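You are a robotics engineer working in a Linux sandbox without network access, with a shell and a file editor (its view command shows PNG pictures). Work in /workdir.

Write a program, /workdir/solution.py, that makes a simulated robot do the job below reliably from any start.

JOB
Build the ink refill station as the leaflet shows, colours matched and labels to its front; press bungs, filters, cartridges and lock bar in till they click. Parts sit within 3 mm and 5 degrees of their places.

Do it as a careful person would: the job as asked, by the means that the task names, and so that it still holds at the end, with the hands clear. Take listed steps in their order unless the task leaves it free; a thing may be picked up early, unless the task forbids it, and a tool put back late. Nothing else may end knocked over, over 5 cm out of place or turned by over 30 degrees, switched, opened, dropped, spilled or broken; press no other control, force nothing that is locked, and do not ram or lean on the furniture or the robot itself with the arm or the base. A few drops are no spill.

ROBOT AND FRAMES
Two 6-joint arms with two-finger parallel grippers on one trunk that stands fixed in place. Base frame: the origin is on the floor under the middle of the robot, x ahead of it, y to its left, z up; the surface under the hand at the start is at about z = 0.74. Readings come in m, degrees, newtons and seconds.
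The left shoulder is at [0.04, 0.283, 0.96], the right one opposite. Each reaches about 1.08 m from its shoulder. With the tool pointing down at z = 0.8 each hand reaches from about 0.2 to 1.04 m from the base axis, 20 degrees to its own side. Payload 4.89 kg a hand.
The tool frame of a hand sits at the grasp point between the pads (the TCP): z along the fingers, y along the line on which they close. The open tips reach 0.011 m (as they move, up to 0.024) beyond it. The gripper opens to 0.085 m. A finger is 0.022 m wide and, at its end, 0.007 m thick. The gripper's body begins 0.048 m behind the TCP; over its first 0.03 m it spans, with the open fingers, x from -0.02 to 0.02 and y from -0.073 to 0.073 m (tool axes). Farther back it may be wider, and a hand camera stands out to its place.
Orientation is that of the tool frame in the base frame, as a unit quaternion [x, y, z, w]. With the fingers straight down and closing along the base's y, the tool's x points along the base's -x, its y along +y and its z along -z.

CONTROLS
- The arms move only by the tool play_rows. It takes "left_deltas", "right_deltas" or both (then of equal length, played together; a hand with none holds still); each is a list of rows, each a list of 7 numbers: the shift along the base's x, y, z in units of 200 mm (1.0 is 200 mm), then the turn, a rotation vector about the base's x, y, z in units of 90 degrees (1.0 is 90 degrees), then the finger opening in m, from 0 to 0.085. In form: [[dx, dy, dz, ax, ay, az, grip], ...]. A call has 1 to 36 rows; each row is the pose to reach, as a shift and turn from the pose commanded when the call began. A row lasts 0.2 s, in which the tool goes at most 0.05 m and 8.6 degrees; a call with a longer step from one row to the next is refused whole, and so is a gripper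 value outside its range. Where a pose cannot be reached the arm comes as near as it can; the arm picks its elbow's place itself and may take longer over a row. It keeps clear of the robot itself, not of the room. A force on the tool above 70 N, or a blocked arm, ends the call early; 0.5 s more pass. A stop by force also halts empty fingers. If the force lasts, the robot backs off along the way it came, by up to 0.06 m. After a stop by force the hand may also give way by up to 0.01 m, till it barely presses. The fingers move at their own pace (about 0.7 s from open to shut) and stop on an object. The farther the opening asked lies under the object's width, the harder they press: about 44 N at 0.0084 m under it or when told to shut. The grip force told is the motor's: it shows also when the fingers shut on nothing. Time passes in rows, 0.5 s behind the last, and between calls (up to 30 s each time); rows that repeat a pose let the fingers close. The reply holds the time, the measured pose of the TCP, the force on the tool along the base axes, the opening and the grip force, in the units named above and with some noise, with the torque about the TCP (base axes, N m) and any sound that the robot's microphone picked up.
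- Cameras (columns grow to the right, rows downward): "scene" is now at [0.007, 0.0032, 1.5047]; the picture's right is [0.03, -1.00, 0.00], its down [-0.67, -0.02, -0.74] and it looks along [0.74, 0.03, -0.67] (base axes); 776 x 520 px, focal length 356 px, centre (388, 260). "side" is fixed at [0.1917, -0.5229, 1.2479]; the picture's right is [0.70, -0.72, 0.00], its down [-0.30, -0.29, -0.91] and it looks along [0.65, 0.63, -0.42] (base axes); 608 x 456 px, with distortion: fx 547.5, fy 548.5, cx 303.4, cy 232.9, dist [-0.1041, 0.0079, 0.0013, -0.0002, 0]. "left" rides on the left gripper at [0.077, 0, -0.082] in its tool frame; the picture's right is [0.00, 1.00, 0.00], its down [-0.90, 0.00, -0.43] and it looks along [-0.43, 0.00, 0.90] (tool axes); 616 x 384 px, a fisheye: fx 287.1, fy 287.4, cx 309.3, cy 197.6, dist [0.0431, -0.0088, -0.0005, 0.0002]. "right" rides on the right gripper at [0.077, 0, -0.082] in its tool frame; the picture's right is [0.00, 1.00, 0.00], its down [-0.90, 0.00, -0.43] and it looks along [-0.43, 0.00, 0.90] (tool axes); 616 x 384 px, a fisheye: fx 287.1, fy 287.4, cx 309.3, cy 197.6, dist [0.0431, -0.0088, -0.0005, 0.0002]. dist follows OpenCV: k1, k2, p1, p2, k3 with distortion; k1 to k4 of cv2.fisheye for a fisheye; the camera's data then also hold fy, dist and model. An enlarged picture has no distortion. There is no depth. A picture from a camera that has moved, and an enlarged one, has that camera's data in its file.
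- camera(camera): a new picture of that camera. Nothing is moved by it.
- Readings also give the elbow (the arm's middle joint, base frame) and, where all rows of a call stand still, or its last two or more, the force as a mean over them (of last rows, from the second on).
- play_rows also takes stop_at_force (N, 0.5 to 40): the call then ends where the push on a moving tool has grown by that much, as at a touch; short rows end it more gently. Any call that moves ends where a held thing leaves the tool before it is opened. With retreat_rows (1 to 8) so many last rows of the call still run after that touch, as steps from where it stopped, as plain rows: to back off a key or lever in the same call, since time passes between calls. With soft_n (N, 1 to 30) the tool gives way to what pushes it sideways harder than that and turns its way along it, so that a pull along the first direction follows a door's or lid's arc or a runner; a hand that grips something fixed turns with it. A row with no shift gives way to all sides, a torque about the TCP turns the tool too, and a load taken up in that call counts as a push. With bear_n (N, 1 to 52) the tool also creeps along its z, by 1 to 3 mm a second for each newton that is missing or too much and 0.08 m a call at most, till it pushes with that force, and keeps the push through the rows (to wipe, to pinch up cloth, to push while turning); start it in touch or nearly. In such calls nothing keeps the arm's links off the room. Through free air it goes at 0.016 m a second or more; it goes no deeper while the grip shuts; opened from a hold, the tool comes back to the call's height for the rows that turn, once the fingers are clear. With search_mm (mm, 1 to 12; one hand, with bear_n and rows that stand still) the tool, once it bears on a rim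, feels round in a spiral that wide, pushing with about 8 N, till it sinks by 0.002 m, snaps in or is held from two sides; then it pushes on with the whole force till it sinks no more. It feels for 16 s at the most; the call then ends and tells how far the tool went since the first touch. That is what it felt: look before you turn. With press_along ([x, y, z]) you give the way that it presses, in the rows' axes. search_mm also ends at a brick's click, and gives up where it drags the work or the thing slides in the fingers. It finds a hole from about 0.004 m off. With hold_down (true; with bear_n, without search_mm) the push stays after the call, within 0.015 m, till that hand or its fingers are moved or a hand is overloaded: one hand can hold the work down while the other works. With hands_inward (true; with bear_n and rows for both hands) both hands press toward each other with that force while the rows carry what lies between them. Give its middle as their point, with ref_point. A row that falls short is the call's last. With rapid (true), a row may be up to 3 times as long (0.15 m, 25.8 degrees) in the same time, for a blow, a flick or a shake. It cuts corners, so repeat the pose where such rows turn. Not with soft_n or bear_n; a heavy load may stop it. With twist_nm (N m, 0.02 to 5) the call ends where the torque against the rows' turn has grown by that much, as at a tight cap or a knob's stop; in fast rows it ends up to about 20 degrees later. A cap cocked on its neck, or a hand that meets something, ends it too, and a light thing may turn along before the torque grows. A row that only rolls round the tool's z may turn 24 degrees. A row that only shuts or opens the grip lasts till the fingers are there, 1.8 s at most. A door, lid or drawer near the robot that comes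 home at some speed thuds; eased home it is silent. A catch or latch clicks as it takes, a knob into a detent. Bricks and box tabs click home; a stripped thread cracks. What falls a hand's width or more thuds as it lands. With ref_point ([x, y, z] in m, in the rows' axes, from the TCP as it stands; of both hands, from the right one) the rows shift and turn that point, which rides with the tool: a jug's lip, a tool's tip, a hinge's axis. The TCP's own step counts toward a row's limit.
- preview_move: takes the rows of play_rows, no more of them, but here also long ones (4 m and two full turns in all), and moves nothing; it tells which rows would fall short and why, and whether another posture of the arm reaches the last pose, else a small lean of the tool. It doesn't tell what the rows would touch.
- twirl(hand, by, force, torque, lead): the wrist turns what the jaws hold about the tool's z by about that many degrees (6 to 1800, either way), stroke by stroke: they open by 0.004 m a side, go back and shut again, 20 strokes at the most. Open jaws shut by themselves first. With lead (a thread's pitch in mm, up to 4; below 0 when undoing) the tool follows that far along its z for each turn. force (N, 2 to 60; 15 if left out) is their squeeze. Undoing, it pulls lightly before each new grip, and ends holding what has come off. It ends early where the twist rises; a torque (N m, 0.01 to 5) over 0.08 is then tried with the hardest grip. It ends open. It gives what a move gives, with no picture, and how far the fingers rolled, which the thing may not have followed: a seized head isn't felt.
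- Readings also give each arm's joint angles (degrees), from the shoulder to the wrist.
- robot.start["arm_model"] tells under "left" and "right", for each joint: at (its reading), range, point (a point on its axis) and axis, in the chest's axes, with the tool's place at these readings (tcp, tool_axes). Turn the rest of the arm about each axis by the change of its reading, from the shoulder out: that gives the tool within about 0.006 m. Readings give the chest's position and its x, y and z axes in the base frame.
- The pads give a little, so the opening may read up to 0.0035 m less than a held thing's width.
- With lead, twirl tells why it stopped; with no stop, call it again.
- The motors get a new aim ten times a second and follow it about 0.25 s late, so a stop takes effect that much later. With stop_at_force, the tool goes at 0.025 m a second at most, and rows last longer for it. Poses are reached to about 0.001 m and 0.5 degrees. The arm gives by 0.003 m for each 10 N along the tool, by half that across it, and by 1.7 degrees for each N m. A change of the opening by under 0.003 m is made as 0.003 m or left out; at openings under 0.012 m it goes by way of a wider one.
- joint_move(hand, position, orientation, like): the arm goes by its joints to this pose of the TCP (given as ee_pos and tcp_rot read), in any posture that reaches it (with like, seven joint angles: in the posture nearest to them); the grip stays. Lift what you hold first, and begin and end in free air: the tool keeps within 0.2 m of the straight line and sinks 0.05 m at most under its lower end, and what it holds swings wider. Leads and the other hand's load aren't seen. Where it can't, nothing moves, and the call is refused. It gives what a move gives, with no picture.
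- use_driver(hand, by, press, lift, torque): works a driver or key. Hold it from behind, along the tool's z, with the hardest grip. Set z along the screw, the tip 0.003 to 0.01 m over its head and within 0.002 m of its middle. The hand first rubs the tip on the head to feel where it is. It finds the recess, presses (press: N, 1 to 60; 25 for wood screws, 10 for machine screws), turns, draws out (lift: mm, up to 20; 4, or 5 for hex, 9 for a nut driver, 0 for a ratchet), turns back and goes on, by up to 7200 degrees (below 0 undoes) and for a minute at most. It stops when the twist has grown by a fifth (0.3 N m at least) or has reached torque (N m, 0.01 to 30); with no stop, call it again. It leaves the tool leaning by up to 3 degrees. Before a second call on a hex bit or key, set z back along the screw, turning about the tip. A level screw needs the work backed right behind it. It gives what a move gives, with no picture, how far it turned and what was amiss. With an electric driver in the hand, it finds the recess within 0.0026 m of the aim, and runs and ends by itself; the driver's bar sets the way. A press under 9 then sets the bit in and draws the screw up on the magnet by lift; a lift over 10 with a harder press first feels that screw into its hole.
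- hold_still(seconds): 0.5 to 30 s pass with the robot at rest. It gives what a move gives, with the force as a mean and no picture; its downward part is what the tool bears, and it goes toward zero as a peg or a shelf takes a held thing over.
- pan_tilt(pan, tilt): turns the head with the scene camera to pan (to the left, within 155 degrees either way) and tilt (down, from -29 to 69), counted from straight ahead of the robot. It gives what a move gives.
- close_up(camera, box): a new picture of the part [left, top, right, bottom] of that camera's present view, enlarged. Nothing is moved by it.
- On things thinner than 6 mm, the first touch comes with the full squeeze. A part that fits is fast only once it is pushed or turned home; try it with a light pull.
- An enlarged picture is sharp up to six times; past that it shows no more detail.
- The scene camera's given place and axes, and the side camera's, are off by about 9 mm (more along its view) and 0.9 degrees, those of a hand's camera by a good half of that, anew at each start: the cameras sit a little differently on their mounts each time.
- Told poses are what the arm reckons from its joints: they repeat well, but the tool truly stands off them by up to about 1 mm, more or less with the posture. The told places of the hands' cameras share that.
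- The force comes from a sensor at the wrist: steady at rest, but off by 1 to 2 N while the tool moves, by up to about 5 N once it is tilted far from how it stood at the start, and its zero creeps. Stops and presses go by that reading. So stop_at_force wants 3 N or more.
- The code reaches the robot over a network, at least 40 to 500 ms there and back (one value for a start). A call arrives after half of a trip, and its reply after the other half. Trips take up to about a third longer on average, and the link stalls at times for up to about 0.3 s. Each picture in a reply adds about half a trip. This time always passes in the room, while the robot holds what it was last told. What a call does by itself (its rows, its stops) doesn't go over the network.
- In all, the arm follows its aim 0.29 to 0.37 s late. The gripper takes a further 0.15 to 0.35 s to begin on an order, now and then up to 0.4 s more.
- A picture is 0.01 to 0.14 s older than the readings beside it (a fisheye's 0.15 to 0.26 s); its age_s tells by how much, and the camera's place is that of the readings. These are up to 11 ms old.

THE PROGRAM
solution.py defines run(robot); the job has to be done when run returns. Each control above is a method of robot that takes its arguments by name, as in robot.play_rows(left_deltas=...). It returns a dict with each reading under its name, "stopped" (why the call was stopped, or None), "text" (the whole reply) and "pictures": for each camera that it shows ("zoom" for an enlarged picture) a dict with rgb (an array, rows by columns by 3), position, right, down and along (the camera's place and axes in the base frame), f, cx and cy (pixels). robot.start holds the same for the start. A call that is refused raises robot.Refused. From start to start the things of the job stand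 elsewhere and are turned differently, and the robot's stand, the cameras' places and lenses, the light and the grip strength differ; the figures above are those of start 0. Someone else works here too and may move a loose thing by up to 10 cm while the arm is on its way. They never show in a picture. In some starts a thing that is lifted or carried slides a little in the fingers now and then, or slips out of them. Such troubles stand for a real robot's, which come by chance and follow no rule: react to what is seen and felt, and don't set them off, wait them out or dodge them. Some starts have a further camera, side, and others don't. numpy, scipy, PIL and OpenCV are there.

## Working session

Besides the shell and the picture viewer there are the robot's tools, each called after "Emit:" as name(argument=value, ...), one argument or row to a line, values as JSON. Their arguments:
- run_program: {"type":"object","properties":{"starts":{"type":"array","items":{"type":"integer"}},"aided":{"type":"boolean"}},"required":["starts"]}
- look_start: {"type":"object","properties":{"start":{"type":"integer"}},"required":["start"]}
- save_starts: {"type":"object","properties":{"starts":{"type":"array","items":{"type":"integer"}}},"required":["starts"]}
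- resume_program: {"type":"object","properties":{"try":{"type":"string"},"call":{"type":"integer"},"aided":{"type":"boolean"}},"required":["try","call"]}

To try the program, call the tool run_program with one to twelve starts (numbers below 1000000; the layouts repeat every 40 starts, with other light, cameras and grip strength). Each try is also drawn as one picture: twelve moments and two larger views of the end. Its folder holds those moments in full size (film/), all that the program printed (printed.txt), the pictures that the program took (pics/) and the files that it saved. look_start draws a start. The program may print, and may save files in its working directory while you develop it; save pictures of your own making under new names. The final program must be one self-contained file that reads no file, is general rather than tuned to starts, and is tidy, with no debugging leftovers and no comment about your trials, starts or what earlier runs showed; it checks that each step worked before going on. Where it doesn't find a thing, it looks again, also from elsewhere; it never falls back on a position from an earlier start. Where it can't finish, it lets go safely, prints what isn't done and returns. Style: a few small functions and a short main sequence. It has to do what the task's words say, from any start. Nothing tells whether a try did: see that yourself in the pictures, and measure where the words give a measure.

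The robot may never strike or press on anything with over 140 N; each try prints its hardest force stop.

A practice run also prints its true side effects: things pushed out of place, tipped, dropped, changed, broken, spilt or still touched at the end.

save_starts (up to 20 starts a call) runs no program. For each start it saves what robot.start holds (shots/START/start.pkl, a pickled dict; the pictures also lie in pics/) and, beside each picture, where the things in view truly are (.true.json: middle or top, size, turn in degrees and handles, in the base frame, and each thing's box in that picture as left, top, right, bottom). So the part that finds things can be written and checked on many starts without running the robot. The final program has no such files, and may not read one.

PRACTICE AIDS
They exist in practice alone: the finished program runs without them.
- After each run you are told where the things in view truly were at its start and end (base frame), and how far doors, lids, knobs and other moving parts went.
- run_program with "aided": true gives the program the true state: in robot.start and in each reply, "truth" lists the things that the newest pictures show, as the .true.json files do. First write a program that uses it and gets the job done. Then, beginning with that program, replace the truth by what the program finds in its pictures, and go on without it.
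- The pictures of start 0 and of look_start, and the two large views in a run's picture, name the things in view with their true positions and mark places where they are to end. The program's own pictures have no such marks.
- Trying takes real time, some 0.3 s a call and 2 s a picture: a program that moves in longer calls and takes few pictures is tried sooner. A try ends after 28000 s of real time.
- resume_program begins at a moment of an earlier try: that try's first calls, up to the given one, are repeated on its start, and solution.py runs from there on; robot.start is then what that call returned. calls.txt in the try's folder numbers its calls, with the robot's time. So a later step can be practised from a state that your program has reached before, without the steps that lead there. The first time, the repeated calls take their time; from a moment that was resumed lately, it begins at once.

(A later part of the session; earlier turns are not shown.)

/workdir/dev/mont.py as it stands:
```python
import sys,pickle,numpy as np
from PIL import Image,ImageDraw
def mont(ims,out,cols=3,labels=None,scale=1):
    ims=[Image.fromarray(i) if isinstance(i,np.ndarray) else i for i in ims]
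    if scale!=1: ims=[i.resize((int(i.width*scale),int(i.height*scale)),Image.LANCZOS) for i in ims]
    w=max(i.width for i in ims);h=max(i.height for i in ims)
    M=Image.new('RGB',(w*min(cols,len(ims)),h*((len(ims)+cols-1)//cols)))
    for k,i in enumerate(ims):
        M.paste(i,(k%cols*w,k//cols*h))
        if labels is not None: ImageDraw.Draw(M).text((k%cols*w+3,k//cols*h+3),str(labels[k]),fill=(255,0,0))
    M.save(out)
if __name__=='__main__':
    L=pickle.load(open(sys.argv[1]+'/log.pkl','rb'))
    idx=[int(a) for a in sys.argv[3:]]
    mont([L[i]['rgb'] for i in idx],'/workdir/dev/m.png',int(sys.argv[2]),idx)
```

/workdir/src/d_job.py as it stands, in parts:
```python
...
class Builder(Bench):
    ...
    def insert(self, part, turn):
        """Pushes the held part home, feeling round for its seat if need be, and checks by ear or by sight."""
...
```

Emit:
run_program(
  starts=[132,133,134,135,136,137,138,139,140,141,142,143],
)

```text
start 132: the program ran to its end; ended at 1167 s after 387 calls; force stops 0; side effects: none; picture: runs/014_start132/film.png
truly, at the start (base frame, m): refill station base middle [0.9, 0.041, 0.779], turned -90.0 degrees; black ink tank middle [0.819, 0.335, 0.779], turned -125.0 degrees; cyan ink tank middle [0.755, 0.098, 0.779], turned -95.0 degrees; magenta ink tank middle [0.791, 0.433, 0.779], turned -88.0 degrees; yellow ink tank middle [0.875, 0.214, 0.779], turned -84.0 degrees; clear dust hood middle [1.0, 0.302, 0.772], turned -94.0 degrees; black rubber bung middle [0.894, -0.176, 0.758], turned -104.0 degrees; white air filter middle [0.938, -0.149, 0.76], turned -104.0 degrees; black refill cartridge middle [0.724, -0.227, 0.761], turned -60.0 degrees; cyan rubber bung middle [0.877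, -0.246, 0.758], turned -104.0 degrees; white air filter middle [0.929, -0.184, 0.76], turned -104.0 degrees; cyan refill cartridge middle [0.756, -0.099, 0.761], turned -85.0 degrees; magenta rubber bung middle [0.903, -0.141, 0.758], turned -104.0 degrees; white air filter middle [0.921, -0.219, 0.76], turned -104.0 degrees; magenta refill cartridge middle [0.725, -0.055, 0.761], turned -106.0 degrees; yellow rubber bung middle [0.886, -0.211, 0.758], turned -104.0 degrees
truly, at the end (base frame, m): refill station base middle [0.697, 0.055, 0.779], turned -90.0 degrees; black ink tank middle [0.737, 0.107, 0.793], turned -90.0 degrees; cyan ink tank middle [0.737, 0.073, 0.793], turned -90.0 degrees; magenta ink tank middle [0.737, 0.039, 0.793], turned -90.0 degrees; yellow ink tank middle [0.737, 0.005, 0.793], turned -90.0 degrees; clear dust hood middle [0.737, 0.055, 0.84], turned -90.0 degrees; black rubber bung middle [0.725, 0.107, 0.834], turned -107.0 degrees; white air filter middle [0.751, 0.005, 0.837], turned -108.0 degrees; black refill cartridge middle [0.652, 0.106, 0.775], turned -90.0 degrees; cyan rubber bung middle [0.725, 0.073, 0.834], turned -106.0 degrees; white air filter middle [0.751, 0.073, 0.837], turned -122.0 degrees; cyan refill cartridge middle [0.653, 0.072, 0.775], turned -90.0 degrees; magenta rubber bung middle [0.725, 0.039, 0.834], turned -103.0 degrees; white air filter middle [0.751, 0.107, 0.837], turned -108.0 degrees; magenta refill cartridge middle [0.653, 0.038, 0.775], turned -90.0 degrees; yellow rubber bung middle [0.725, 0.005, 0.834], turned -107.0 degrees
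black cartridge: it slipped out of the fingers; trying again
black cartridge: it slipped out of the fingers; trying again
black cartridge: it slipped out of the fingers; trying again
lock bar: it slipped out of the fingers; trying again
The station is built.

start 133: the program ran to its end; ended at 734 s after 322 calls; force stops 0; side effects: none; picture: runs/014_start133/film.png
truly, at the start (base frame, m): refill station base middle [0.861, 0.077, 0.779], turned -83.0 degrees; black ink tank middle [0.771, 0.251, 0.779], turned -117.0 degrees; cyan ink tank middle [0.846, 0.223, 0.779], turned -90.0 degrees; magenta ink tank middle [0.773, 0.329, 0.779], turned -76.0 degrees; yellow ink tank middle [0.869, 0.33, 0.779], turned -100.0 degrees; clear dust hood middle [0.962, 0.295, 0.772], turned -86.0 degrees; black rubber bung middle [0.898, -0.153, 0.758], turned -100.0 degrees; white air filter middle [0.94, -0.124, 0.76], turned -100.0 degrees; black refill cartridge middle [0.794, -0.235, 0.761], turned -107.0 degrees; cyan rubber bung middle [0.885, -0.224, 0.758], turned -100.0 degrees; white air filter middle [0.933, -0.159, 0.76], turned -100.0 degrees; cyan refill cartridge middle [0.732, -0.067, 0.761], turned -98.0 degrees; magenta rubber bung middle [0.904, -0.118, 0.758], turned -100.0 degrees; white air filter middle [0.927, -0.195, 0.76], turned -100.0 degrees; magenta refill cartridge middle [0.794, -0.112, 0.761], turned -126.0 degrees; yellow rubber bung middle [0.891, -0.188, 0.758], turned -100.0 degrees
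truly, at the end (base frame, m): refill station base middle [0.698, 0.056, 0.779], turned -90.0 degrees; black ink tank middle [0.738, 0.107, 0.793], turned -90.0 degrees; cyan ink tank middle [0.738, 0.073, 0.793], turned -90.0 degrees; magenta ink tank middle [0.738, 0.039, 0.793], turned -90.0 degrees; yellow ink tank middle [0.738, 0.005, 0.793], turned -90.0 degrees; clear dust hood middle [0.737, 0.056, 0.84], turned -90.0 degrees; black rubber bung middle [0.726, 0.107, 0.834], turned -108.0 degrees; white air filter middle [0.752, 0.005, 0.837], turned -106.0 degrees; black refill cartridge middle [0.654, 0.107, 0.775], turned -90.0 degrees; cyan rubber bung middle [0.726, 0.073, 0.834], turned -106.0 degrees; white air filter middle [0.752, 0.073, 0.837], turned -92.0 degrees; cyan refill cartridge middle [0.654, 0.073, 0.775], turned -90.0 degrees; magenta rubber bung middle [0.726, 0.039, 0.834], turned -104.0 degrees; white air filter middle [0.752, 0.039, 0.837], turned -105.0 degrees; magenta refill cartridge middle [0.654, 0.039, 0.775], turned -89.0 degrees; yellow rubber bung middle [0.726, 0.005, 0.835], turned -105.0 degrees
The station is built.

start 134: the program ran to its end; ended at 817 s after 346 calls; force stops 0; side effects: none; picture: runs/014_start134/film.png
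truly, at the start (base frame, m): refill station base middle [0.873, 0.038, 0.779], turned -88.0 degrees; black ink tank middle [0.762, 0.217, 0.779], turned -64.0 degrees; cyan ink tank middle [0.872, 0.212, 0.779], turned -63.0 degrees; magenta ink tank middle [0.855, 0.344, 0.779], turned -113.0 degrees; yellow ink tank middle [0.834, 0.274, 0.779], turned -83.0 degrees; clear dust hood middle [0.975, 0.306, 0.772], turned -105.0 degrees; black rubber bung middle [0.898, -0.164, 0.758], turned -93.0 degrees; white air filter middle [0.936, -0.13, 0.76], turned -93.0 degrees; black refill cartridge middle [0.941, -0.297, 0.761], turned -48.0 degrees; cyan rubber bung middle [0.895, -0.236, 0.758], turned -93.0 degrees; white air filter middle [0.934, -0.166, 0.76], turned -93.0 degrees; cyan refill cartridge middle [0.714, -0.078, 0.761], turned -125.0 degrees; magenta rubber bung middle [0.9, -0.128, 0.758], turned -93.0 degrees; white air filter middle [0.932, -0.202, 0.76], turned -93.0 degrees; magenta refill cartridge middle [0.8, -0.107, 0.761], turned -82.0 degrees; yellow rubber bung middle [0.896, -0.2, 0.758], turned -93.0 degrees
truly, at the end (base frame, m): refill station base middle [0.696, 0.056, 0.779], turned -90.0 degrees; black ink tank middle [0.736, 0.107, 0.793], turned -90.0 degrees; cyan ink tank middle [0.737, 0.073, 0.793], turned -90.0 degrees; magenta ink tank middle [0.737, 0.039, 0.793], turned -90.0 degrees; yellow ink tank middle [0.737, 0.005, 0.793], turned -90.0 degrees; clear dust hood middle [0.736, 0.056, 0.84], turned -90.0 degrees; black rubber bung middle [0.724, 0.107, 0.834], turned -89.0 degrees; white air filter middle [0.751, 0.005, 0.837], turned -89.0 degrees; black refill cartridge middle [0.652, 0.106, 0.775], turned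 -89.0 degrees; cyan rubber bung middle [0.725, 0.073, 0.834], turned -90.0 degrees; white air filter middle [0.75, 0.107, 0.837], turned -74.0 degrees; cyan refill cartridge middle [0.652, 0.072, 0.775], turned -90.0 degrees; magenta rubber bung middle [0.725, 0.039, 0.834], turned -105.0 degrees; white air filter middle [0.751, 0.039, 0.837], turned -90.0 degrees; magenta refill cartridge middle [0.652, 0.038, 0.775], turned -89.0 degrees; yellow rubber bung middle [0.725, 0.005, 0.834], turned -89.0 degrees
magenta cartridge: it slipped out of the fingers; trying again
The station is built.

start 135: the program ran to its end; ended at 752 s after 332 calls; force stops 0; side effects: none; picture: runs/014_start135/film.png
truly, at the start (base frame, m): refill station base middle [0.926, 0.057, 0.779], turned -98.0 degrees; black ink tank middle [0.747, 0.345, 0.779], turned -83.0 degrees; cyan ink tank middle [0.765, 0.159, 0.779], turned -99.0 degrees; magenta ink tank middle [0.915, 0.447, 0.779], turned -64.0 degrees; yellow ink tank middle [0.856, 0.312, 0.779], turned -106.0 degrees; clear dust hood middle [0.964, 0.283, 0.772], turned -77.0 degrees; black rubber bung middle [0.885, -0.138, 0.758], turned -80.0 degrees; white air filter middle [0.913, -0.096, 0.76], turned -80.0 degrees; black refill cartridge middle [0.857, -0.272, 0.761], turned -68.0 degrees; cyan rubber bung middle [0.897, -0.208, 0.758], turned -80.0 degrees; white air filter middle [0.92, -0.131, 0.76], turned -80.0 degrees; cyan refill cartridge middle [0.809, -0.149, 0.761], turned -109.0 degrees; magenta rubber bung middle [0.878, -0.102, 0.758], turned -80.0 degrees; white air filter middle [0.926, -0.166, 0.76], turned -80.0 degrees; magenta refill cartridge middle [0.711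, 0.04, 0.761], turned -72.0 degrees; yellow rubber bung middle [0.891, -0.173, 0.758], turned -80.0 degrees
truly, at the end (base frame, m): refill station base middle [0.698, 0.056, 0.779], turned -90.0 degrees; black ink tank middle [0.738, 0.107, 0.793], turned -90.0 degrees; cyan ink tank middle [0.738, 0.073, 0.793], turned -90.0 degrees; magenta ink tank middle [0.738, 0.039, 0.793], turned -90.0 degrees; yellow ink tank middle [0.738, 0.005, 0.793], turned -90.0 degrees; clear dust hood middle [0.738, 0.055, 0.84], turned -90.0 degrees; black rubber bung middle [0.726, 0.107, 0.834], turned -76.0 degrees; white air filter middle [0.752, 0.005, 0.837], turned -87.0 degrees; black refill cartridge middle [0.654, 0.107, 0.775], turned -90.0 degrees; cyan rubber bung middle [0.726, 0.073, 0.835], turned -76.0 degrees; white air filter middle [0.752, 0.039, 0.837], turned -91.0 degrees; cyan refill cartridge middle [0.654, 0.073, 0.775], turned -90.0 degrees; magenta rubber bung middle [0.726, 0.039, 0.834], turned -91.0 degrees; white air filter middle [0.752, 0.107, 0.837], turned -75.0 degrees; magenta refill cartridge middle [0.654, 0.039, 0.775], turned -90.0 degrees; yellow rubber bung middle [0.726, 0.005, 0.834], turned -76.0 degrees
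The station is built.

start 136: the program ran to its end; ended at 704 s after 316 calls; force stops 0; side effects: none; picture: runs/014_start136/film.png
truly, at the start (base frame, m): refill station base middle [0.922, 0.06, 0.779], turned -78.0 degrees; black ink tank middle [0.725, 0.242, 0.779], turned -74.0 degrees; cyan ink tank middle [0.844, 0.219, 0.779], turned -70.0 degrees; magenta ink tank middle [0.874, 0.388, 0.779], turned -113.0 degrees; yellow ink tank middle [0.766, 0.177, 0.779], turned -95.0 degrees; clear dust hood middle [0.99, 0.271, 0.772], turned -91.0 degrees; black rubber bung middle [0.896, -0.167, 0.758], turned -83.0 degrees; white air filter middle [0.927, -0.126, 0.76], turned -83.0 degrees; black refill cartridge middle [0.692, -0.195, 0.761], turned -49.0 degrees; cyan rubber bung middle [0.905, -0.238, 0.758], turned -83.0 degrees; white air filter middle [0.931, -0.162, 0.76], turned -83.0 degrees; cyan refill cartridge middle [0.774, -0.135, 0.761], turned -110.0 degrees; magenta rubber bung middle [0.891, -0.131, 0.758], turned -83.0 degrees; white air filter middle [0.936, -0.198, 0.76], turned -83.0 degrees; magenta refill cartridge middle [0.904, -0.078, 0.761], turned -89.0 degrees; yellow rubber bung middle [0.9, -0.202, 0.758], turned -83.0 degrees
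truly, at the end (base frame, m): refill station base middle [0.699, 0.055, 0.779], turned -90.0 degrees; black ink tank middle [0.74, 0.106, 0.793], turned -90.0 degrees; cyan ink tank middle [0.74, 0.073, 0.793], turned -90.0 degrees; magenta ink tank middle [0.739, 0.038, 0.793], turned -91.0 degrees; yellow ink tank middle [0.74, 0.004, 0.793], turned -90.0 degrees; clear dust hood middle [0.739, 0.056, 0.84], turned -90.0 degrees; black rubber bung middle [0.728, 0.107, 0.834], turned -92.0 degrees; white air filter middle [0.754, 0.004, 0.837], turned -91.0 degrees; black refill cartridge middle [0.656, 0.107, 0.775], turned -91.0 degrees; cyan rubber bung middle [0.728, 0.073, 0.834], turned -93.0 degrees; white air filter middle [0.753, 0.038, 0.837], turned -94.0 degrees; cyan refill cartridge middle [0.655, 0.073, 0.775], turned -91.0 degrees; magenta rubber bung middle [0.727, 0.039, 0.834], turned -91.0 degrees; white air filter middle [0.754, 0.106, 0.837], turned -78.0 degrees; magenta refill cartridge middle [0.655, 0.039, 0.775], turned -91.0 degrees; yellow rubber bung middle [0.728, 0.005, 0.834], turned -88.0 degrees
The station is built.

start 137: the program ran to its end; ended at 742 s after 316 calls; force stops 0; side effects: none; picture: runs/014_start137/film.png
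truly, at the start (base frame, m): refill station base middle [0.939, 0.054, 0.779], turned -74.0 degrees; black ink tank middle [0.73, 0.265, 0.779], turned -117.0 degrees; cyan ink tank middle [0.738, 0.135, 0.779], turned -125.0 degrees; magenta ink tank middle [0.798, 0.422, 0.779], turned -126.0 degrees; yellow ink tank middle [0.812, 0.295, 0.779], turned -72.0 degrees; clear dust hood middle [0.921, 0.282, 0.772], turned -74.0 degrees; black rubber bung middle [0.9, -0.18, 0.758], turned -97.0 degrees; white air filter middle [0.939, -0.148, 0.76], turned -97.0 degrees; black refill cartridge middle [0.807, -0.257, 0.761], turned -76.0 degrees; cyan rubber bung middle [0.891, -0.251, 0.758], turned -97.0 degrees; white air filter middle [0.935, -0.184, 0.76], turned -97.0 degrees; cyan refill cartridge middle [0.754, -0.121, 0.761], turned -111.0 degrees; magenta rubber bung middle [0.904, -0.144, 0.758], turned -97.0 degrees; white air filter middle [0.931, -0.22, 0.76], turned -97.0 degrees; magenta refill cartridge middle [0.875, -0.086, 0.761], turned -99.0 degrees; yellow rubber bung middle [0.895, -0.216, 0.758], turned -97.0 degrees
truly, at the end (base frame, m): refill station base middle [0.698, 0.056, 0.779], turned -90.0 degrees; black ink tank middle [0.738, 0.107, 0.793], turned -90.0 degrees; cyan ink tank middle [0.738, 0.073, 0.793], turned -90.0 degrees; magenta ink tank middle [0.738, 0.039, 0.793], turned -90.0 degrees; yellow ink tank middle [0.738, 0.005, 0.793], turned -90.0 degrees; clear dust hood middle [0.738, 0.056, 0.84], turned -90.0 degrees; black rubber bung middle [0.726, 0.107, 0.834], turned -91.0 degrees; white air filter middle [0.752, 0.005, 0.837], turned -104.0 degrees; black refill cartridge middle [0.654, 0.107, 0.775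], turned -90.0 degrees; cyan rubber bung middle [0.726, 0.073, 0.834], turned -90.0 degrees; white air filter middle [0.752, 0.039, 0.837], turned -89.0 degrees; cyan refill cartridge middle [0.654, 0.073, 0.775], turned -90.0 degrees; magenta rubber bung middle [0.726, 0.039, 0.834], turned -103.0 degrees; white air filter middle [0.752, 0.073, 0.837], turned -88.0 degrees; magenta refill cartridge middle [0.654, 0.039, 0.775], turned -90.0 degrees; yellow rubber bung middle [0.726, 0.005, 0.835], turned -89.0 degrees
The station is built.

start 138: the program ran to its end; ended at 927 s after 347 calls; force stops 0; side effects: none; picture: runs/014_start138/film.png
truly, at the start (base frame, m): refill station base middle [0.933, 0.059, 0.779], turned -68.0 degrees; black ink tank middle [0.747, 0.202, 0.779], turned -127.0 degrees; cyan ink tank middle [0.855, 0.213, 0.779], turned -84.0 degrees; magenta ink tank middle [0.776, 0.366, 0.779], turned -76.0 degrees; yellow ink tank middle [0.794, 0.304, 0.779], turned -74.0 degrees; clear dust hood middle [0.881, 0.334, 0.772], turned -86.0 degrees; black rubber bung middle [0.889, -0.182, 0.758], turned -80.0 degrees; white air filter middle [0.918, -0.14, 0.76], turned -80.0 degrees; black refill cartridge middle [0.737, -0.196, 0.761], turned -70.0 degrees; cyan rubber bung middle [0.901, -0.253, 0.758], turned -80.0 degrees; white air filter middle [0.924, -0.176, 0.76], turned -80.0 degrees; cyan refill cartridge middle [0.719, -0.079, 0.761], turned -119.0 degrees; magenta rubber bung middle [0.883, -0.146, 0.758], turned -80.0 degrees; white air filter middle [0.93, -0.211, 0.76], turned -80.0 degrees; magenta refill cartridge middle [0.761, -0.023, 0.761], turned -107.0 degrees; yellow rubber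 bung middle [0.895, -0.217, 0.758], turned -80.0 degrees
truly, at the end (base frame, m): refill station base middle [0.698, 0.057, 0.779], turned -89.0 degrees; black ink tank middle [0.737, 0.108, 0.793], turned -90.0 degrees; cyan ink tank middle [0.738, 0.074, 0.793], turned -89.0 degrees; magenta ink tank middle [0.739, 0.04, 0.793], turned -89.0 degrees; yellow ink tank middle [0.739, 0.006, 0.793], turned -89.0 degrees; clear dust hood middle [0.738, 0.057, 0.84], turned -89.0 degrees; black rubber bung middle [0.725, 0.108, 0.834], turned -75.0 degrees; white air filter middle [0.753, 0.006, 0.837], turned -118.0 degrees; black refill cartridge middle [0.653, 0.107, 0.775], turned -89.0 degrees; cyan rubber bung middle [0.726, 0.074, 0.834], turned -74.0 degrees; white air filter middle [0.753, 0.04, 0.837], turned -89.0 degrees; cyan refill cartridge middle [0.654, 0.073, 0.775], turned -90.0 degrees; magenta rubber bung middle [0.727, 0.04, 0.834], turned -75.0 degrees; white air filter middle [0.752, 0.074, 0.837], turned -89.0 degrees; magenta refill cartridge middle [0.654, 0.039, 0.775], turned -89.0 degrees; yellow rubber bung middle [0.727, 0.006, 0.834], turned -75.0 degrees
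lock bar: it is no longer where it was; trying again
The station is built.

start 139: the program ran to its end; ended at 1068 s after 393 calls; force stops 0; side effects: none; picture: runs/014_start139/film.png
truly, at the start (base frame, m): refill station base middle [0.951, 0.054, 0.779], turned -78.0 degrees; black ink tank middle [0.822, 0.337, 0.779], turned -95.0 degrees; cyan ink tank middle [0.805, 0.149, 0.779], turned -73.0 degrees; magenta ink tank middle [0.843, 0.412, 0.779], turned -67.0 degrees; yellow ink tank middle [0.725, 0.245, 0.779], turned -77.0 degrees; clear dust hood middle [0.976, 0.278, 0.772], turned -103.0 degrees; black rubber bung middle [0.892, -0.184, 0.758], turned -82.0 degrees; white air filter middle [0.922, -0.144, 0.76], turned -82.0 degrees; black refill cartridge middle [0.755, -0.252, 0.761], turned -117.0 degrees; cyan rubber bung middle [0.901, -0.255, 0.758], turned -82.0 degrees; white air filter middle [0.927, -0.179, 0.76], turned -82.0 degrees; cyan refill cartridge middle [0.811, -0.005, 0.761], turned -51.0 degrees; magenta rubber bung middle [0.887, -0.148, 0.758], turned -82.0 degrees; white air filter middle [0.932, -0.215, 0.76], turned -82.0 degrees; magenta refill cartridge middle [0.708, 0.002, 0.761], turned -109.0 degrees; yellow rubber bung middle [0.897, -0.22, 0.758], turned -82.0 degrees
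truly, at the end (base frame, m): refill station base middle [0.692, 0.055, 0.779], turned -90.0 degrees; black ink tank middle [0.732, 0.106, 0.793], turned -90.0 degrees; cyan ink tank middle [0.732, 0.072, 0.793], turned -90.0 degrees; magenta ink tank middle [0.732, 0.038, 0.793], turned -90.0 degrees; yellow ink tank middle [0.732, 0.004, 0.793], turned -90.0 degrees; clear dust hood middle [0.732, 0.055, 0.84], turned -90.0 degrees; black rubber bung middle [0.72, 0.106, 0.834], turned -75.0 degrees; white air filter middle [0.746, 0.004, 0.837], turned -90.0 degrees; black refill cartridge middle [0.648, 0.107, 0.775], turned -90.0 degrees; cyan rubber bung middle [0.72, 0.072, 0.834], turned -75.0 degrees; white air filter middle [0.746, 0.072, 0.837], turned -90.0 degrees; cyan refill cartridge middle [0.648, 0.073, 0.775], turned -90.0 degrees; magenta rubber bung middle [0.72, 0.039, 0.834], turned -76.0 degrees; white air filter middle [0.746, 0.106, 0.837], turned 2.0 degrees; magenta refill cartridge middle [0.648, 0.039, 0.775], turned -90.0 degrees; yellow rubber bung middle [0.72, 0.004, 0.835], turned -74.0 degrees
filter for black: it slipped out of the fingers; trying again
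hood: it is no longer where it was; trying again
hood: it slipped out of the fingers; trying again
The station is built.

start 140: the program ran to its end; ended at 977 s after 349 calls; force stops 0; side effects: none; picture: runs/014_start140/film.png
truly, at the start (base frame, m): refill station base middle [0.952, 0.056, 0.779], turned -72.0 degrees; black ink tank middle [0.856, 0.328, 0.779], turned -84.0 degrees; cyan ink tank middle [0.747, 0.195, 0.779], turned -112.0 degrees; magenta ink tank middle [0.808, 0.409, 0.779], turned -75.0 degrees; yellow ink tank middle [0.765, 0.29, 0.779], turned -110.0 degrees; clear dust hood middle [0.955, 0.333, 0.772], turned -104.0 degrees; black rubber bung middle [0.886, -0.17, 0.758], turned -96.0 degrees; white air filter middle [0.926, -0.138, 0.76], turned -96.0 degrees; black refill cartridge middle [0.685, -0.172, 0.761], turned -68.0 degrees; cyan rubber bung middle [0.878, -0.242, 0.758], turned -96.0 degrees; white air filter middle [0.922, -0.174, 0.76], turned -96.0 degrees; cyan refill cartridge middle [0.77, -0.022, 0.761], turned -56.0 degrees; magenta rubber bung middle [0.89, -0.134, 0.758], turned -96.0 degrees; white air filter middle [0.918, -0.21, 0.76], turned -96.0 degrees; magenta refill cartridge middle [0.786, -0.117, 0.761], turned -117.0 degrees; yellow rubber bung middle [0.882, -0.206, 0.758], turned -96.0 degrees
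truly, at the end (base frame, m): refill station base middle [0.693, 0.056, 0.779], turned -90.0 degrees; black ink tank middle [0.734, 0.107, 0.793], turned -90.0 degrees; cyan ink tank middle [0.734, 0.073, 0.793], turned -90.0 degrees; magenta ink tank middle [0.733, 0.038, 0.793], turned -90.0 degrees; yellow ink tank middle [0.733, 0.005, 0.793], turned -90.0 degrees; clear dust hood middle [0.732, 0.055, 0.84], turned -90.0 degrees; black rubber bung middle [0.722, 0.107, 0.834], turned -92.0 degrees; white air filter middle [0.747, 0.005, 0.837], turned -107.0 degrees; black refill cartridge middle [0.649, 0.107, 0.775], turned -90.0 degrees; cyan rubber bung middle [0.722, 0.073, 0.834], turned -92.0 degrees; white air filter middle [0.748, 0.107, 0.837], turned -78.0 degrees; cyan refill cartridge middle [0.649, 0.073, 0.775], turned -91.0 degrees; magenta rubber bung middle [0.721, 0.038, 0.835], turned -106.0 degrees; white air filter middle [0.747, 0.038, 0.837], turned -108.0 degrees; magenta refill cartridge middle [0.649, 0.039, 0.775], turned -90.0 degrees; yellow rubber bung middle [0.721, 0.005, 0.834], turned -92.0 degrees
cyan cartridge: it slipped out of the fingers; trying again
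The station is built.

start 141: the program ran to its end; ended at 754 s after 320 calls; force stops 0; side effects: none; picture: runs/014_start141/film.png
truly, at the start (base frame, m): refill station base middle [0.938, 0.071, 0.779], turned -81.0 degrees; black ink tank middle [0.749, 0.243, 0.779], turned -73.0 degrees; cyan ink tank middle [0.838, 0.215, 0.779], turned -72.0 degrees; magenta ink tank middle [0.785, 0.375, 0.779], turned -71.0 degrees; yellow ink tank middle [0.861, 0.296, 0.779], turned -104.0 degrees; clear dust hood middle [0.981, 0.299, 0.772], turned -103.0 degrees; black rubber bung middle [0.884, -0.171, 0.758], turned -81.0 degrees; white air filter middle [0.914, -0.13, 0.76], turned -81.0 degrees; black refill cartridge middle [0.705, -0.19, 0.761], turned -111.0 degrees; cyan rubber bung middle [0.896, -0.242, 0.758], turned -81.0 degrees; white air filter middle [0.92, -0.165, 0.76], turned -81.0 degrees; cyan refill cartridge middle [0.808, -0.14, 0.761], turned -61.0 degrees; magenta rubber bung middle [0.878, -0.135, 0.758], turned -81.0 degrees; white air filter middle [0.925, -0.201, 0.76], turned -81.0 degrees; magenta refill cartridge middle [0.771, -0.06, 0.761], turned -63.0 degrees; yellow rubber bung middle [0.89, -0.206, 0.758], turned -81.0 degrees
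truly, at the end (base frame, m): refill station base middle [0.699, 0.056, 0.779], turned -90.0 degrees; black ink tank middle [0.739, 0.107, 0.793], turned -90.0 degrees; cyan ink tank middle [0.739, 0.073, 0.793], turned -90.0 degrees; magenta ink tank middle [0.739, 0.039, 0.793], turned -90.0 degrees; yellow ink tank middle [0.739, 0.005, 0.793], turned -90.0 degrees; clear dust hood middle [0.739, 0.057, 0.84], turned -89.0 degrees; black rubber bung middle [0.727, 0.107, 0.834], turned -74.0 degrees; white air filter middle [0.753, 0.005, 0.837], turned -89.0 degrees; black refill cartridge middle [0.655, 0.107, 0.775], turned -89.0 degrees; cyan rubber bung middle [0.727, 0.073, 0.834], turned -74.0 degrees; white air filter middle [0.753, 0.039, 0.837], turned -89.0 degrees; cyan refill cartridge middle [0.655, 0.073, 0.775], turned -89.0 degrees; magenta rubber bung middle [0.727, 0.039, 0.834], turned -76.0 degrees; white air filter middle [0.753, 0.107, 0.837], turned -74.0 degrees; magenta refill cartridge middle [0.655, 0.039, 0.775], turned -89.0 degrees; yellow rubber bung middle [0.727, 0.005, 0.834], turned -74.0 degrees
The station is built.

start 142: the program ran to its end; ended at 754 s after 341 calls; force stops 0; side effects: none; picture: runs/014_start142/film.png
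truly, at the start (base frame, m): refill station base middle [0.909, 0.049, 0.779], turned -84.0 degrees; black ink tank middle [0.764, 0.277, 0.779], turned -103.0 degrees; cyan ink tank middle [0.741, 0.1, 0.779], turned -54.0 degrees; magenta ink tank middle [0.764, 0.4, 0.779], turned -116.0 degrees; yellow ink tank middle [0.869, 0.208, 0.779], turned -51.0 degrees; clear dust hood middle [0.959, 0.29, 0.772], turned -85.0 degrees; black rubber bung middle [0.899, -0.192, 0.758], turned -92.0 degrees; white air filter middle [0.937, -0.158, 0.76], turned -92.0 degrees; black refill cartridge middle [0.757, -0.119, 0.761], turned -51.0 degrees; cyan rubber bung middle [0.896, -0.264, 0.758], turned -92.0 degrees; white air filter middle [0.935, -0.194, 0.76], turned -92.0 degrees; cyan refill cartridge middle [0.738, -0.046, 0.761], turned -87.0 degrees; magenta rubber bung middle [0.901, -0.156, 0.758], turned -92.0 degrees; white air filter middle [0.934, -0.23, 0.76], turned -92.0 degrees; magenta refill cartridge middle [0.938, -0.088, 0.761], turned -109.0 degrees; yellow rubber bung middle [0.898, -0.228, 0.758], turned -92.0 degrees
truly, at the end (base frame, m): refill station base middle [0.697, 0.055, 0.779], turned -90.0 degrees; black ink tank middle [0.737, 0.106, 0.793], turned -90.0 degrees; cyan ink tank middle [0.737, 0.073, 0.793], turned -90.0 degrees; magenta ink tank middle [0.737, 0.038, 0.793], turned -90.0 degrees; yellow ink tank middle [0.737, 0.005, 0.793], turned -90.0 degrees; clear dust hood middle [0.736, 0.056, 0.84], turned -90.0 degrees; black rubber bung middle [0.725, 0.106, 0.834], turned -90.0 degrees; white air filter middle [0.751, 0.005, 0.837], turned -89.0 degrees; black refill cartridge middle [0.653, 0.106, 0.775],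 turned -90.0 degrees; cyan rubber bung middle [0.725, 0.073, 0.834], turned -90.0 degrees; white air filter middle [0.751, 0.073, 0.837], turned -90.0 degrees; cyan refill cartridge middle [0.653, 0.072, 0.775], turned -90.0 degrees; magenta rubber bung middle [0.725, 0.038, 0.835], turned -90.0 degrees; white air filter middle [0.751, 0.106, 0.837], turned -75.0 degrees; magenta refill cartridge middle [0.653, 0.038, 0.775], turned -90.0 degrees; yellow rubber bung middle [0.725, 0.005, 0.834], turned -89.0 degrees
The station is built.

start 143: the program ran to its end; ended at 1263 s after 407 calls; force stops 0; side effects: none; picture: runs/014_start143/film.png
truly, at the start (base frame, m): refill station base middle [0.954, 0.047, 0.779], turned -92.0 degrees; black ink tank middle [0.741, 0.222, 0.779], turned -108.0 degrees; cyan ink tank middle [0.717, 0.108, 0.779], turned -119.0 degrees; magenta ink tank middle [0.962, 0.446, 0.779], turned -99.0 degrees; yellow ink tank middle [0.854, 0.309, 0.779], turned -97.0 degrees; clear dust hood middle [0.962, 0.266, 0.772], turned -111.0 degrees; black rubber bung middle [0.892, -0.131, 0.758], turned -91.0 degrees; white air filter middle [0.929, -0.096, 0.76], turned -91.0 degrees; black refill cartridge middle [0.687, -0.229, 0.761], turned -97.0 degrees; cyan rubber bung middle [0.891, -0.203, 0.758], turned -91.0 degrees; white air filter middle [0.928, -0.132, 0.76], turned -91.0 degrees; cyan refill cartridge middle [0.805, -0.151, 0.761], turned -93.0 degrees; magenta rubber bung middle [0.893, -0.095, 0.758], turned -91.0 degrees; white air filter middle [0.928, -0.167, 0.76], turned -91.0 degrees; magenta refill cartridge middle [0.808, -0.074, 0.761], turned -62.0 degrees; yellow rubber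 bung middle [0.892, -0.167, 0.758], turned -91.0 degrees
truly, at the end (base frame, m): refill station base middle [0.693, 0.055, 0.779], turned -90.0 degrees; black ink tank middle [0.734, 0.106, 0.793], turned -90.0 degrees; cyan ink tank middle [0.734, 0.072, 0.793], turned -90.0 degrees; magenta ink tank middle [0.734, 0.038, 0.793], turned -90.0 degrees; yellow ink tank middle [0.734, 0.004, 0.793], turned -90.0 degrees; clear dust hood middle [0.733, 0.055, 0.84], turned -90.0 degrees; black rubber bung middle [0.722, 0.106, 0.834], turned -89.0 degrees; white air filter middle [0.748, 0.005, 0.837], turned -89.0 degrees; black refill cartridge middle [0.649, 0.106, 0.775], turned -90.0 degrees; cyan rubber bung middle [0.722, 0.072, 0.834], turned -89.0 degrees; white air filter middle [0.748, 0.072, 0.837], turned -89.0 degrees; cyan refill cartridge middle [0.649, 0.072, 0.775], turned -90.0 degrees; magenta rubber bung middle [0.722, 0.038, 0.834], turned -89.0 degrees; white air filter middle [0.748, 0.106, 0.837], turned -74.0 degrees; magenta refill cartridge middle [0.65, 0.038, 0.775], turned -90.0 degrees; yellow rubber bung middle [0.722, 0.004, 0.834], turned -89.0 degrees
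black tank: it slipped out of the fingers; trying again
black tank: it slipped out of the fingers; trying again
lock bar: it slipped out of the fingers; trying again
The station is built.
```

View /workdir/runs/014_start143/film.png

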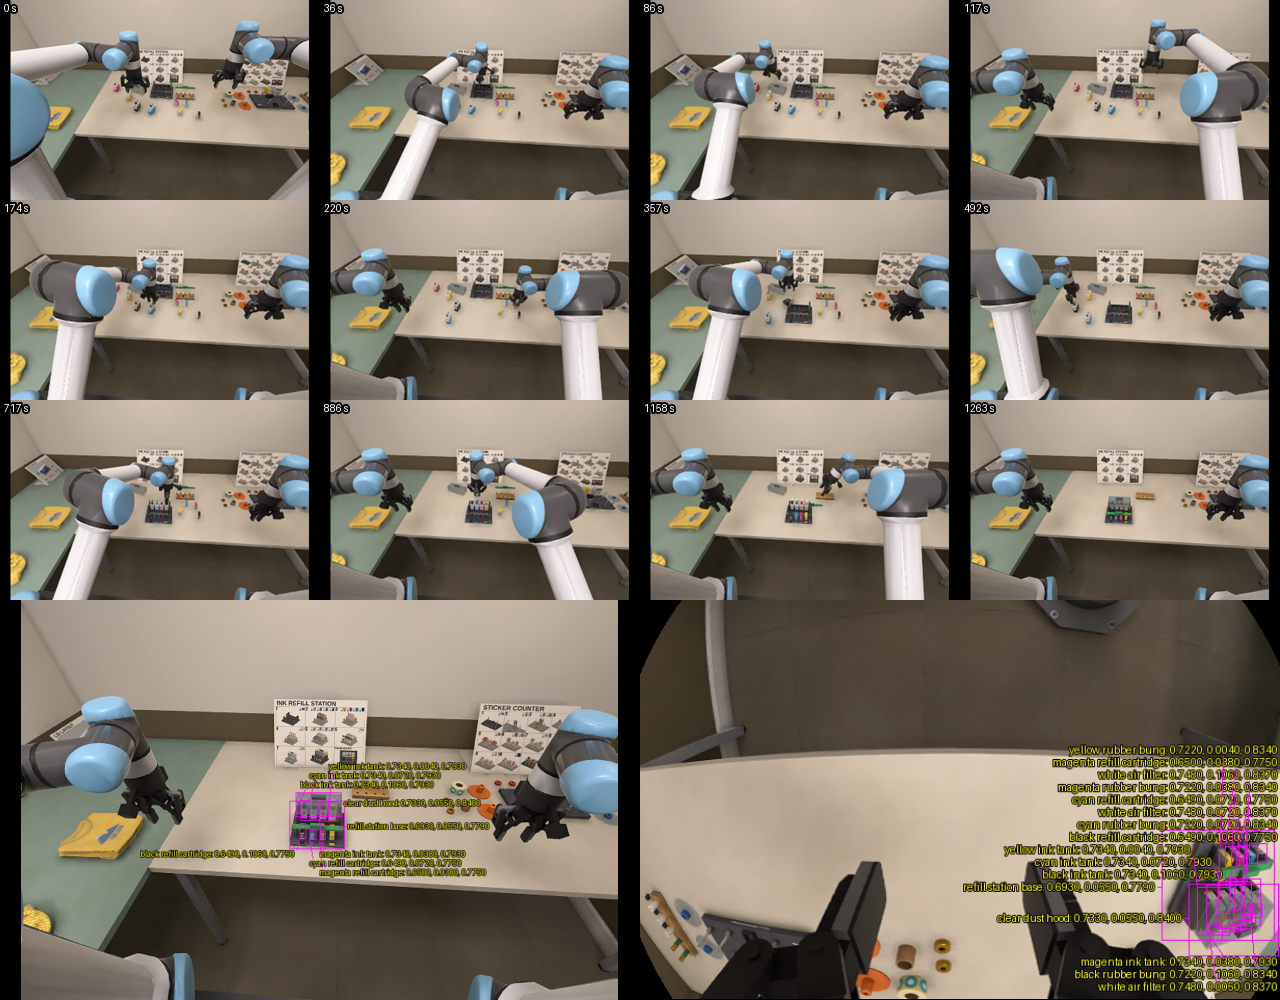

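```bash
cd /workdir; ls runs/014_start143/film runs/014_start143; for d in runs/014_*; do echo $d $(grep -c "snap" $d/log.txt) $(grep -c PRESS $d/log.txt) $(grep -c search_mm $d/log.txt) $(tail -1 $d/log.txt); done; python3 -c "
from PIL import Image;import glob
for f in sorted(glob.glob('runs/014_start143/film/*')): print(f,Image.open(f).size)"
```

```text
runs/014_start143:
calls.txt
film
film.png
log.txt
pics
printed.txt
solution.py
views.pkl

runs/014_start143/film:
00_0s.png
01_36s.png
02_86s.png
03_117s.png
04_174s.png
05_220s.png
06_357s.png
07_492s.png
08_717s.png
09_886s.png
10_1158s.png
11_1263s.png
runs/014_start132 13 0 0 END real 2772 cpu 790
runs/014_start133 13 0 0 END real 1196 cpu 80
runs/014_start134 13 0 0 END real 1544 cpu 233
runs/014_start135 13 0 0 END real 1193 cpu 80
runs/014_start136 13 0 0 END real 1146 cpu 82
runs/014_start137 13 0 0 END real 1169 cpu 81
runs/014_start138 13 0 0 END real 1477 cpu 142
runs/014_start139 13 0 0 END real 1788 cpu 299
runs/014_start140 13 0 0 END real 1878 cpu 334
runs/014_start141 13 0 0 END real 1201 cpu 81
runs/014_start142 13 0 0 END real 1252 cpu 99
runs/014_start143 13 0 0 END real 2799 cpu 687
runs/014_start143/film/00_0s.png (640, 400)
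runs/014_start143/film/01_36s.png (640, 400)
runs/014_start143/film/02_86s.png (640, 400)
runs/014_start143/film/03_117s.png (640, 400)
runs/014_start143/film/04_174s.png (640, 400)
runs/014_start143/film/05_220s.png (640, 400)
runs/014_start143/film/06_357s.png (640, 400)
runs/014_start143/film/07_492s.png (640, 400)
runs/014_start143/film/08_717s.png (640, 400)
runs/014_start143/film/09_886s.png (640, 400)
runs/014_start143/film/10_1158s.png (640, 400)
runs/014_start143/film/11_1263s.png (640, 400)
```

```bash
cd /workdir; cat > dev/ends.py <<'EOF'
import sys,glob,numpy as np,cv2
sys.path.insert(0,'/workdir/dev')
from mont import mont
from PIL import Image
ims=[];lab=[]
for d in sorted(glob.glob(f'/workdir/runs/{sys.argv[1]}_*')):
    f=sorted(glob.glob(d+'/pics/*_zoom.png'),key=lambda f:int(f.split('/')[-1].split('_')[0]))[-int(sys.argv[2]) if len(sys.argv)>2 else -3]
    im=np.array(Image.open(f).convert('RGB'));s=330/max(im.shape[:2]);im=cv2.resize(im,None,fx=s,fy=s,interpolation=cv2.INTER_AREA)
    o=np.zeros((330,330,3),np.uint8);o[:im.shape[0],:im.shape[1]]=im;ims.append(o);lab.append(d.split('start')[-1])
mont(ims,'/workdir/dev/m.png',4,lab,1)
EOF
python3 dev/ends.py 014
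```

```text
(no output)
```

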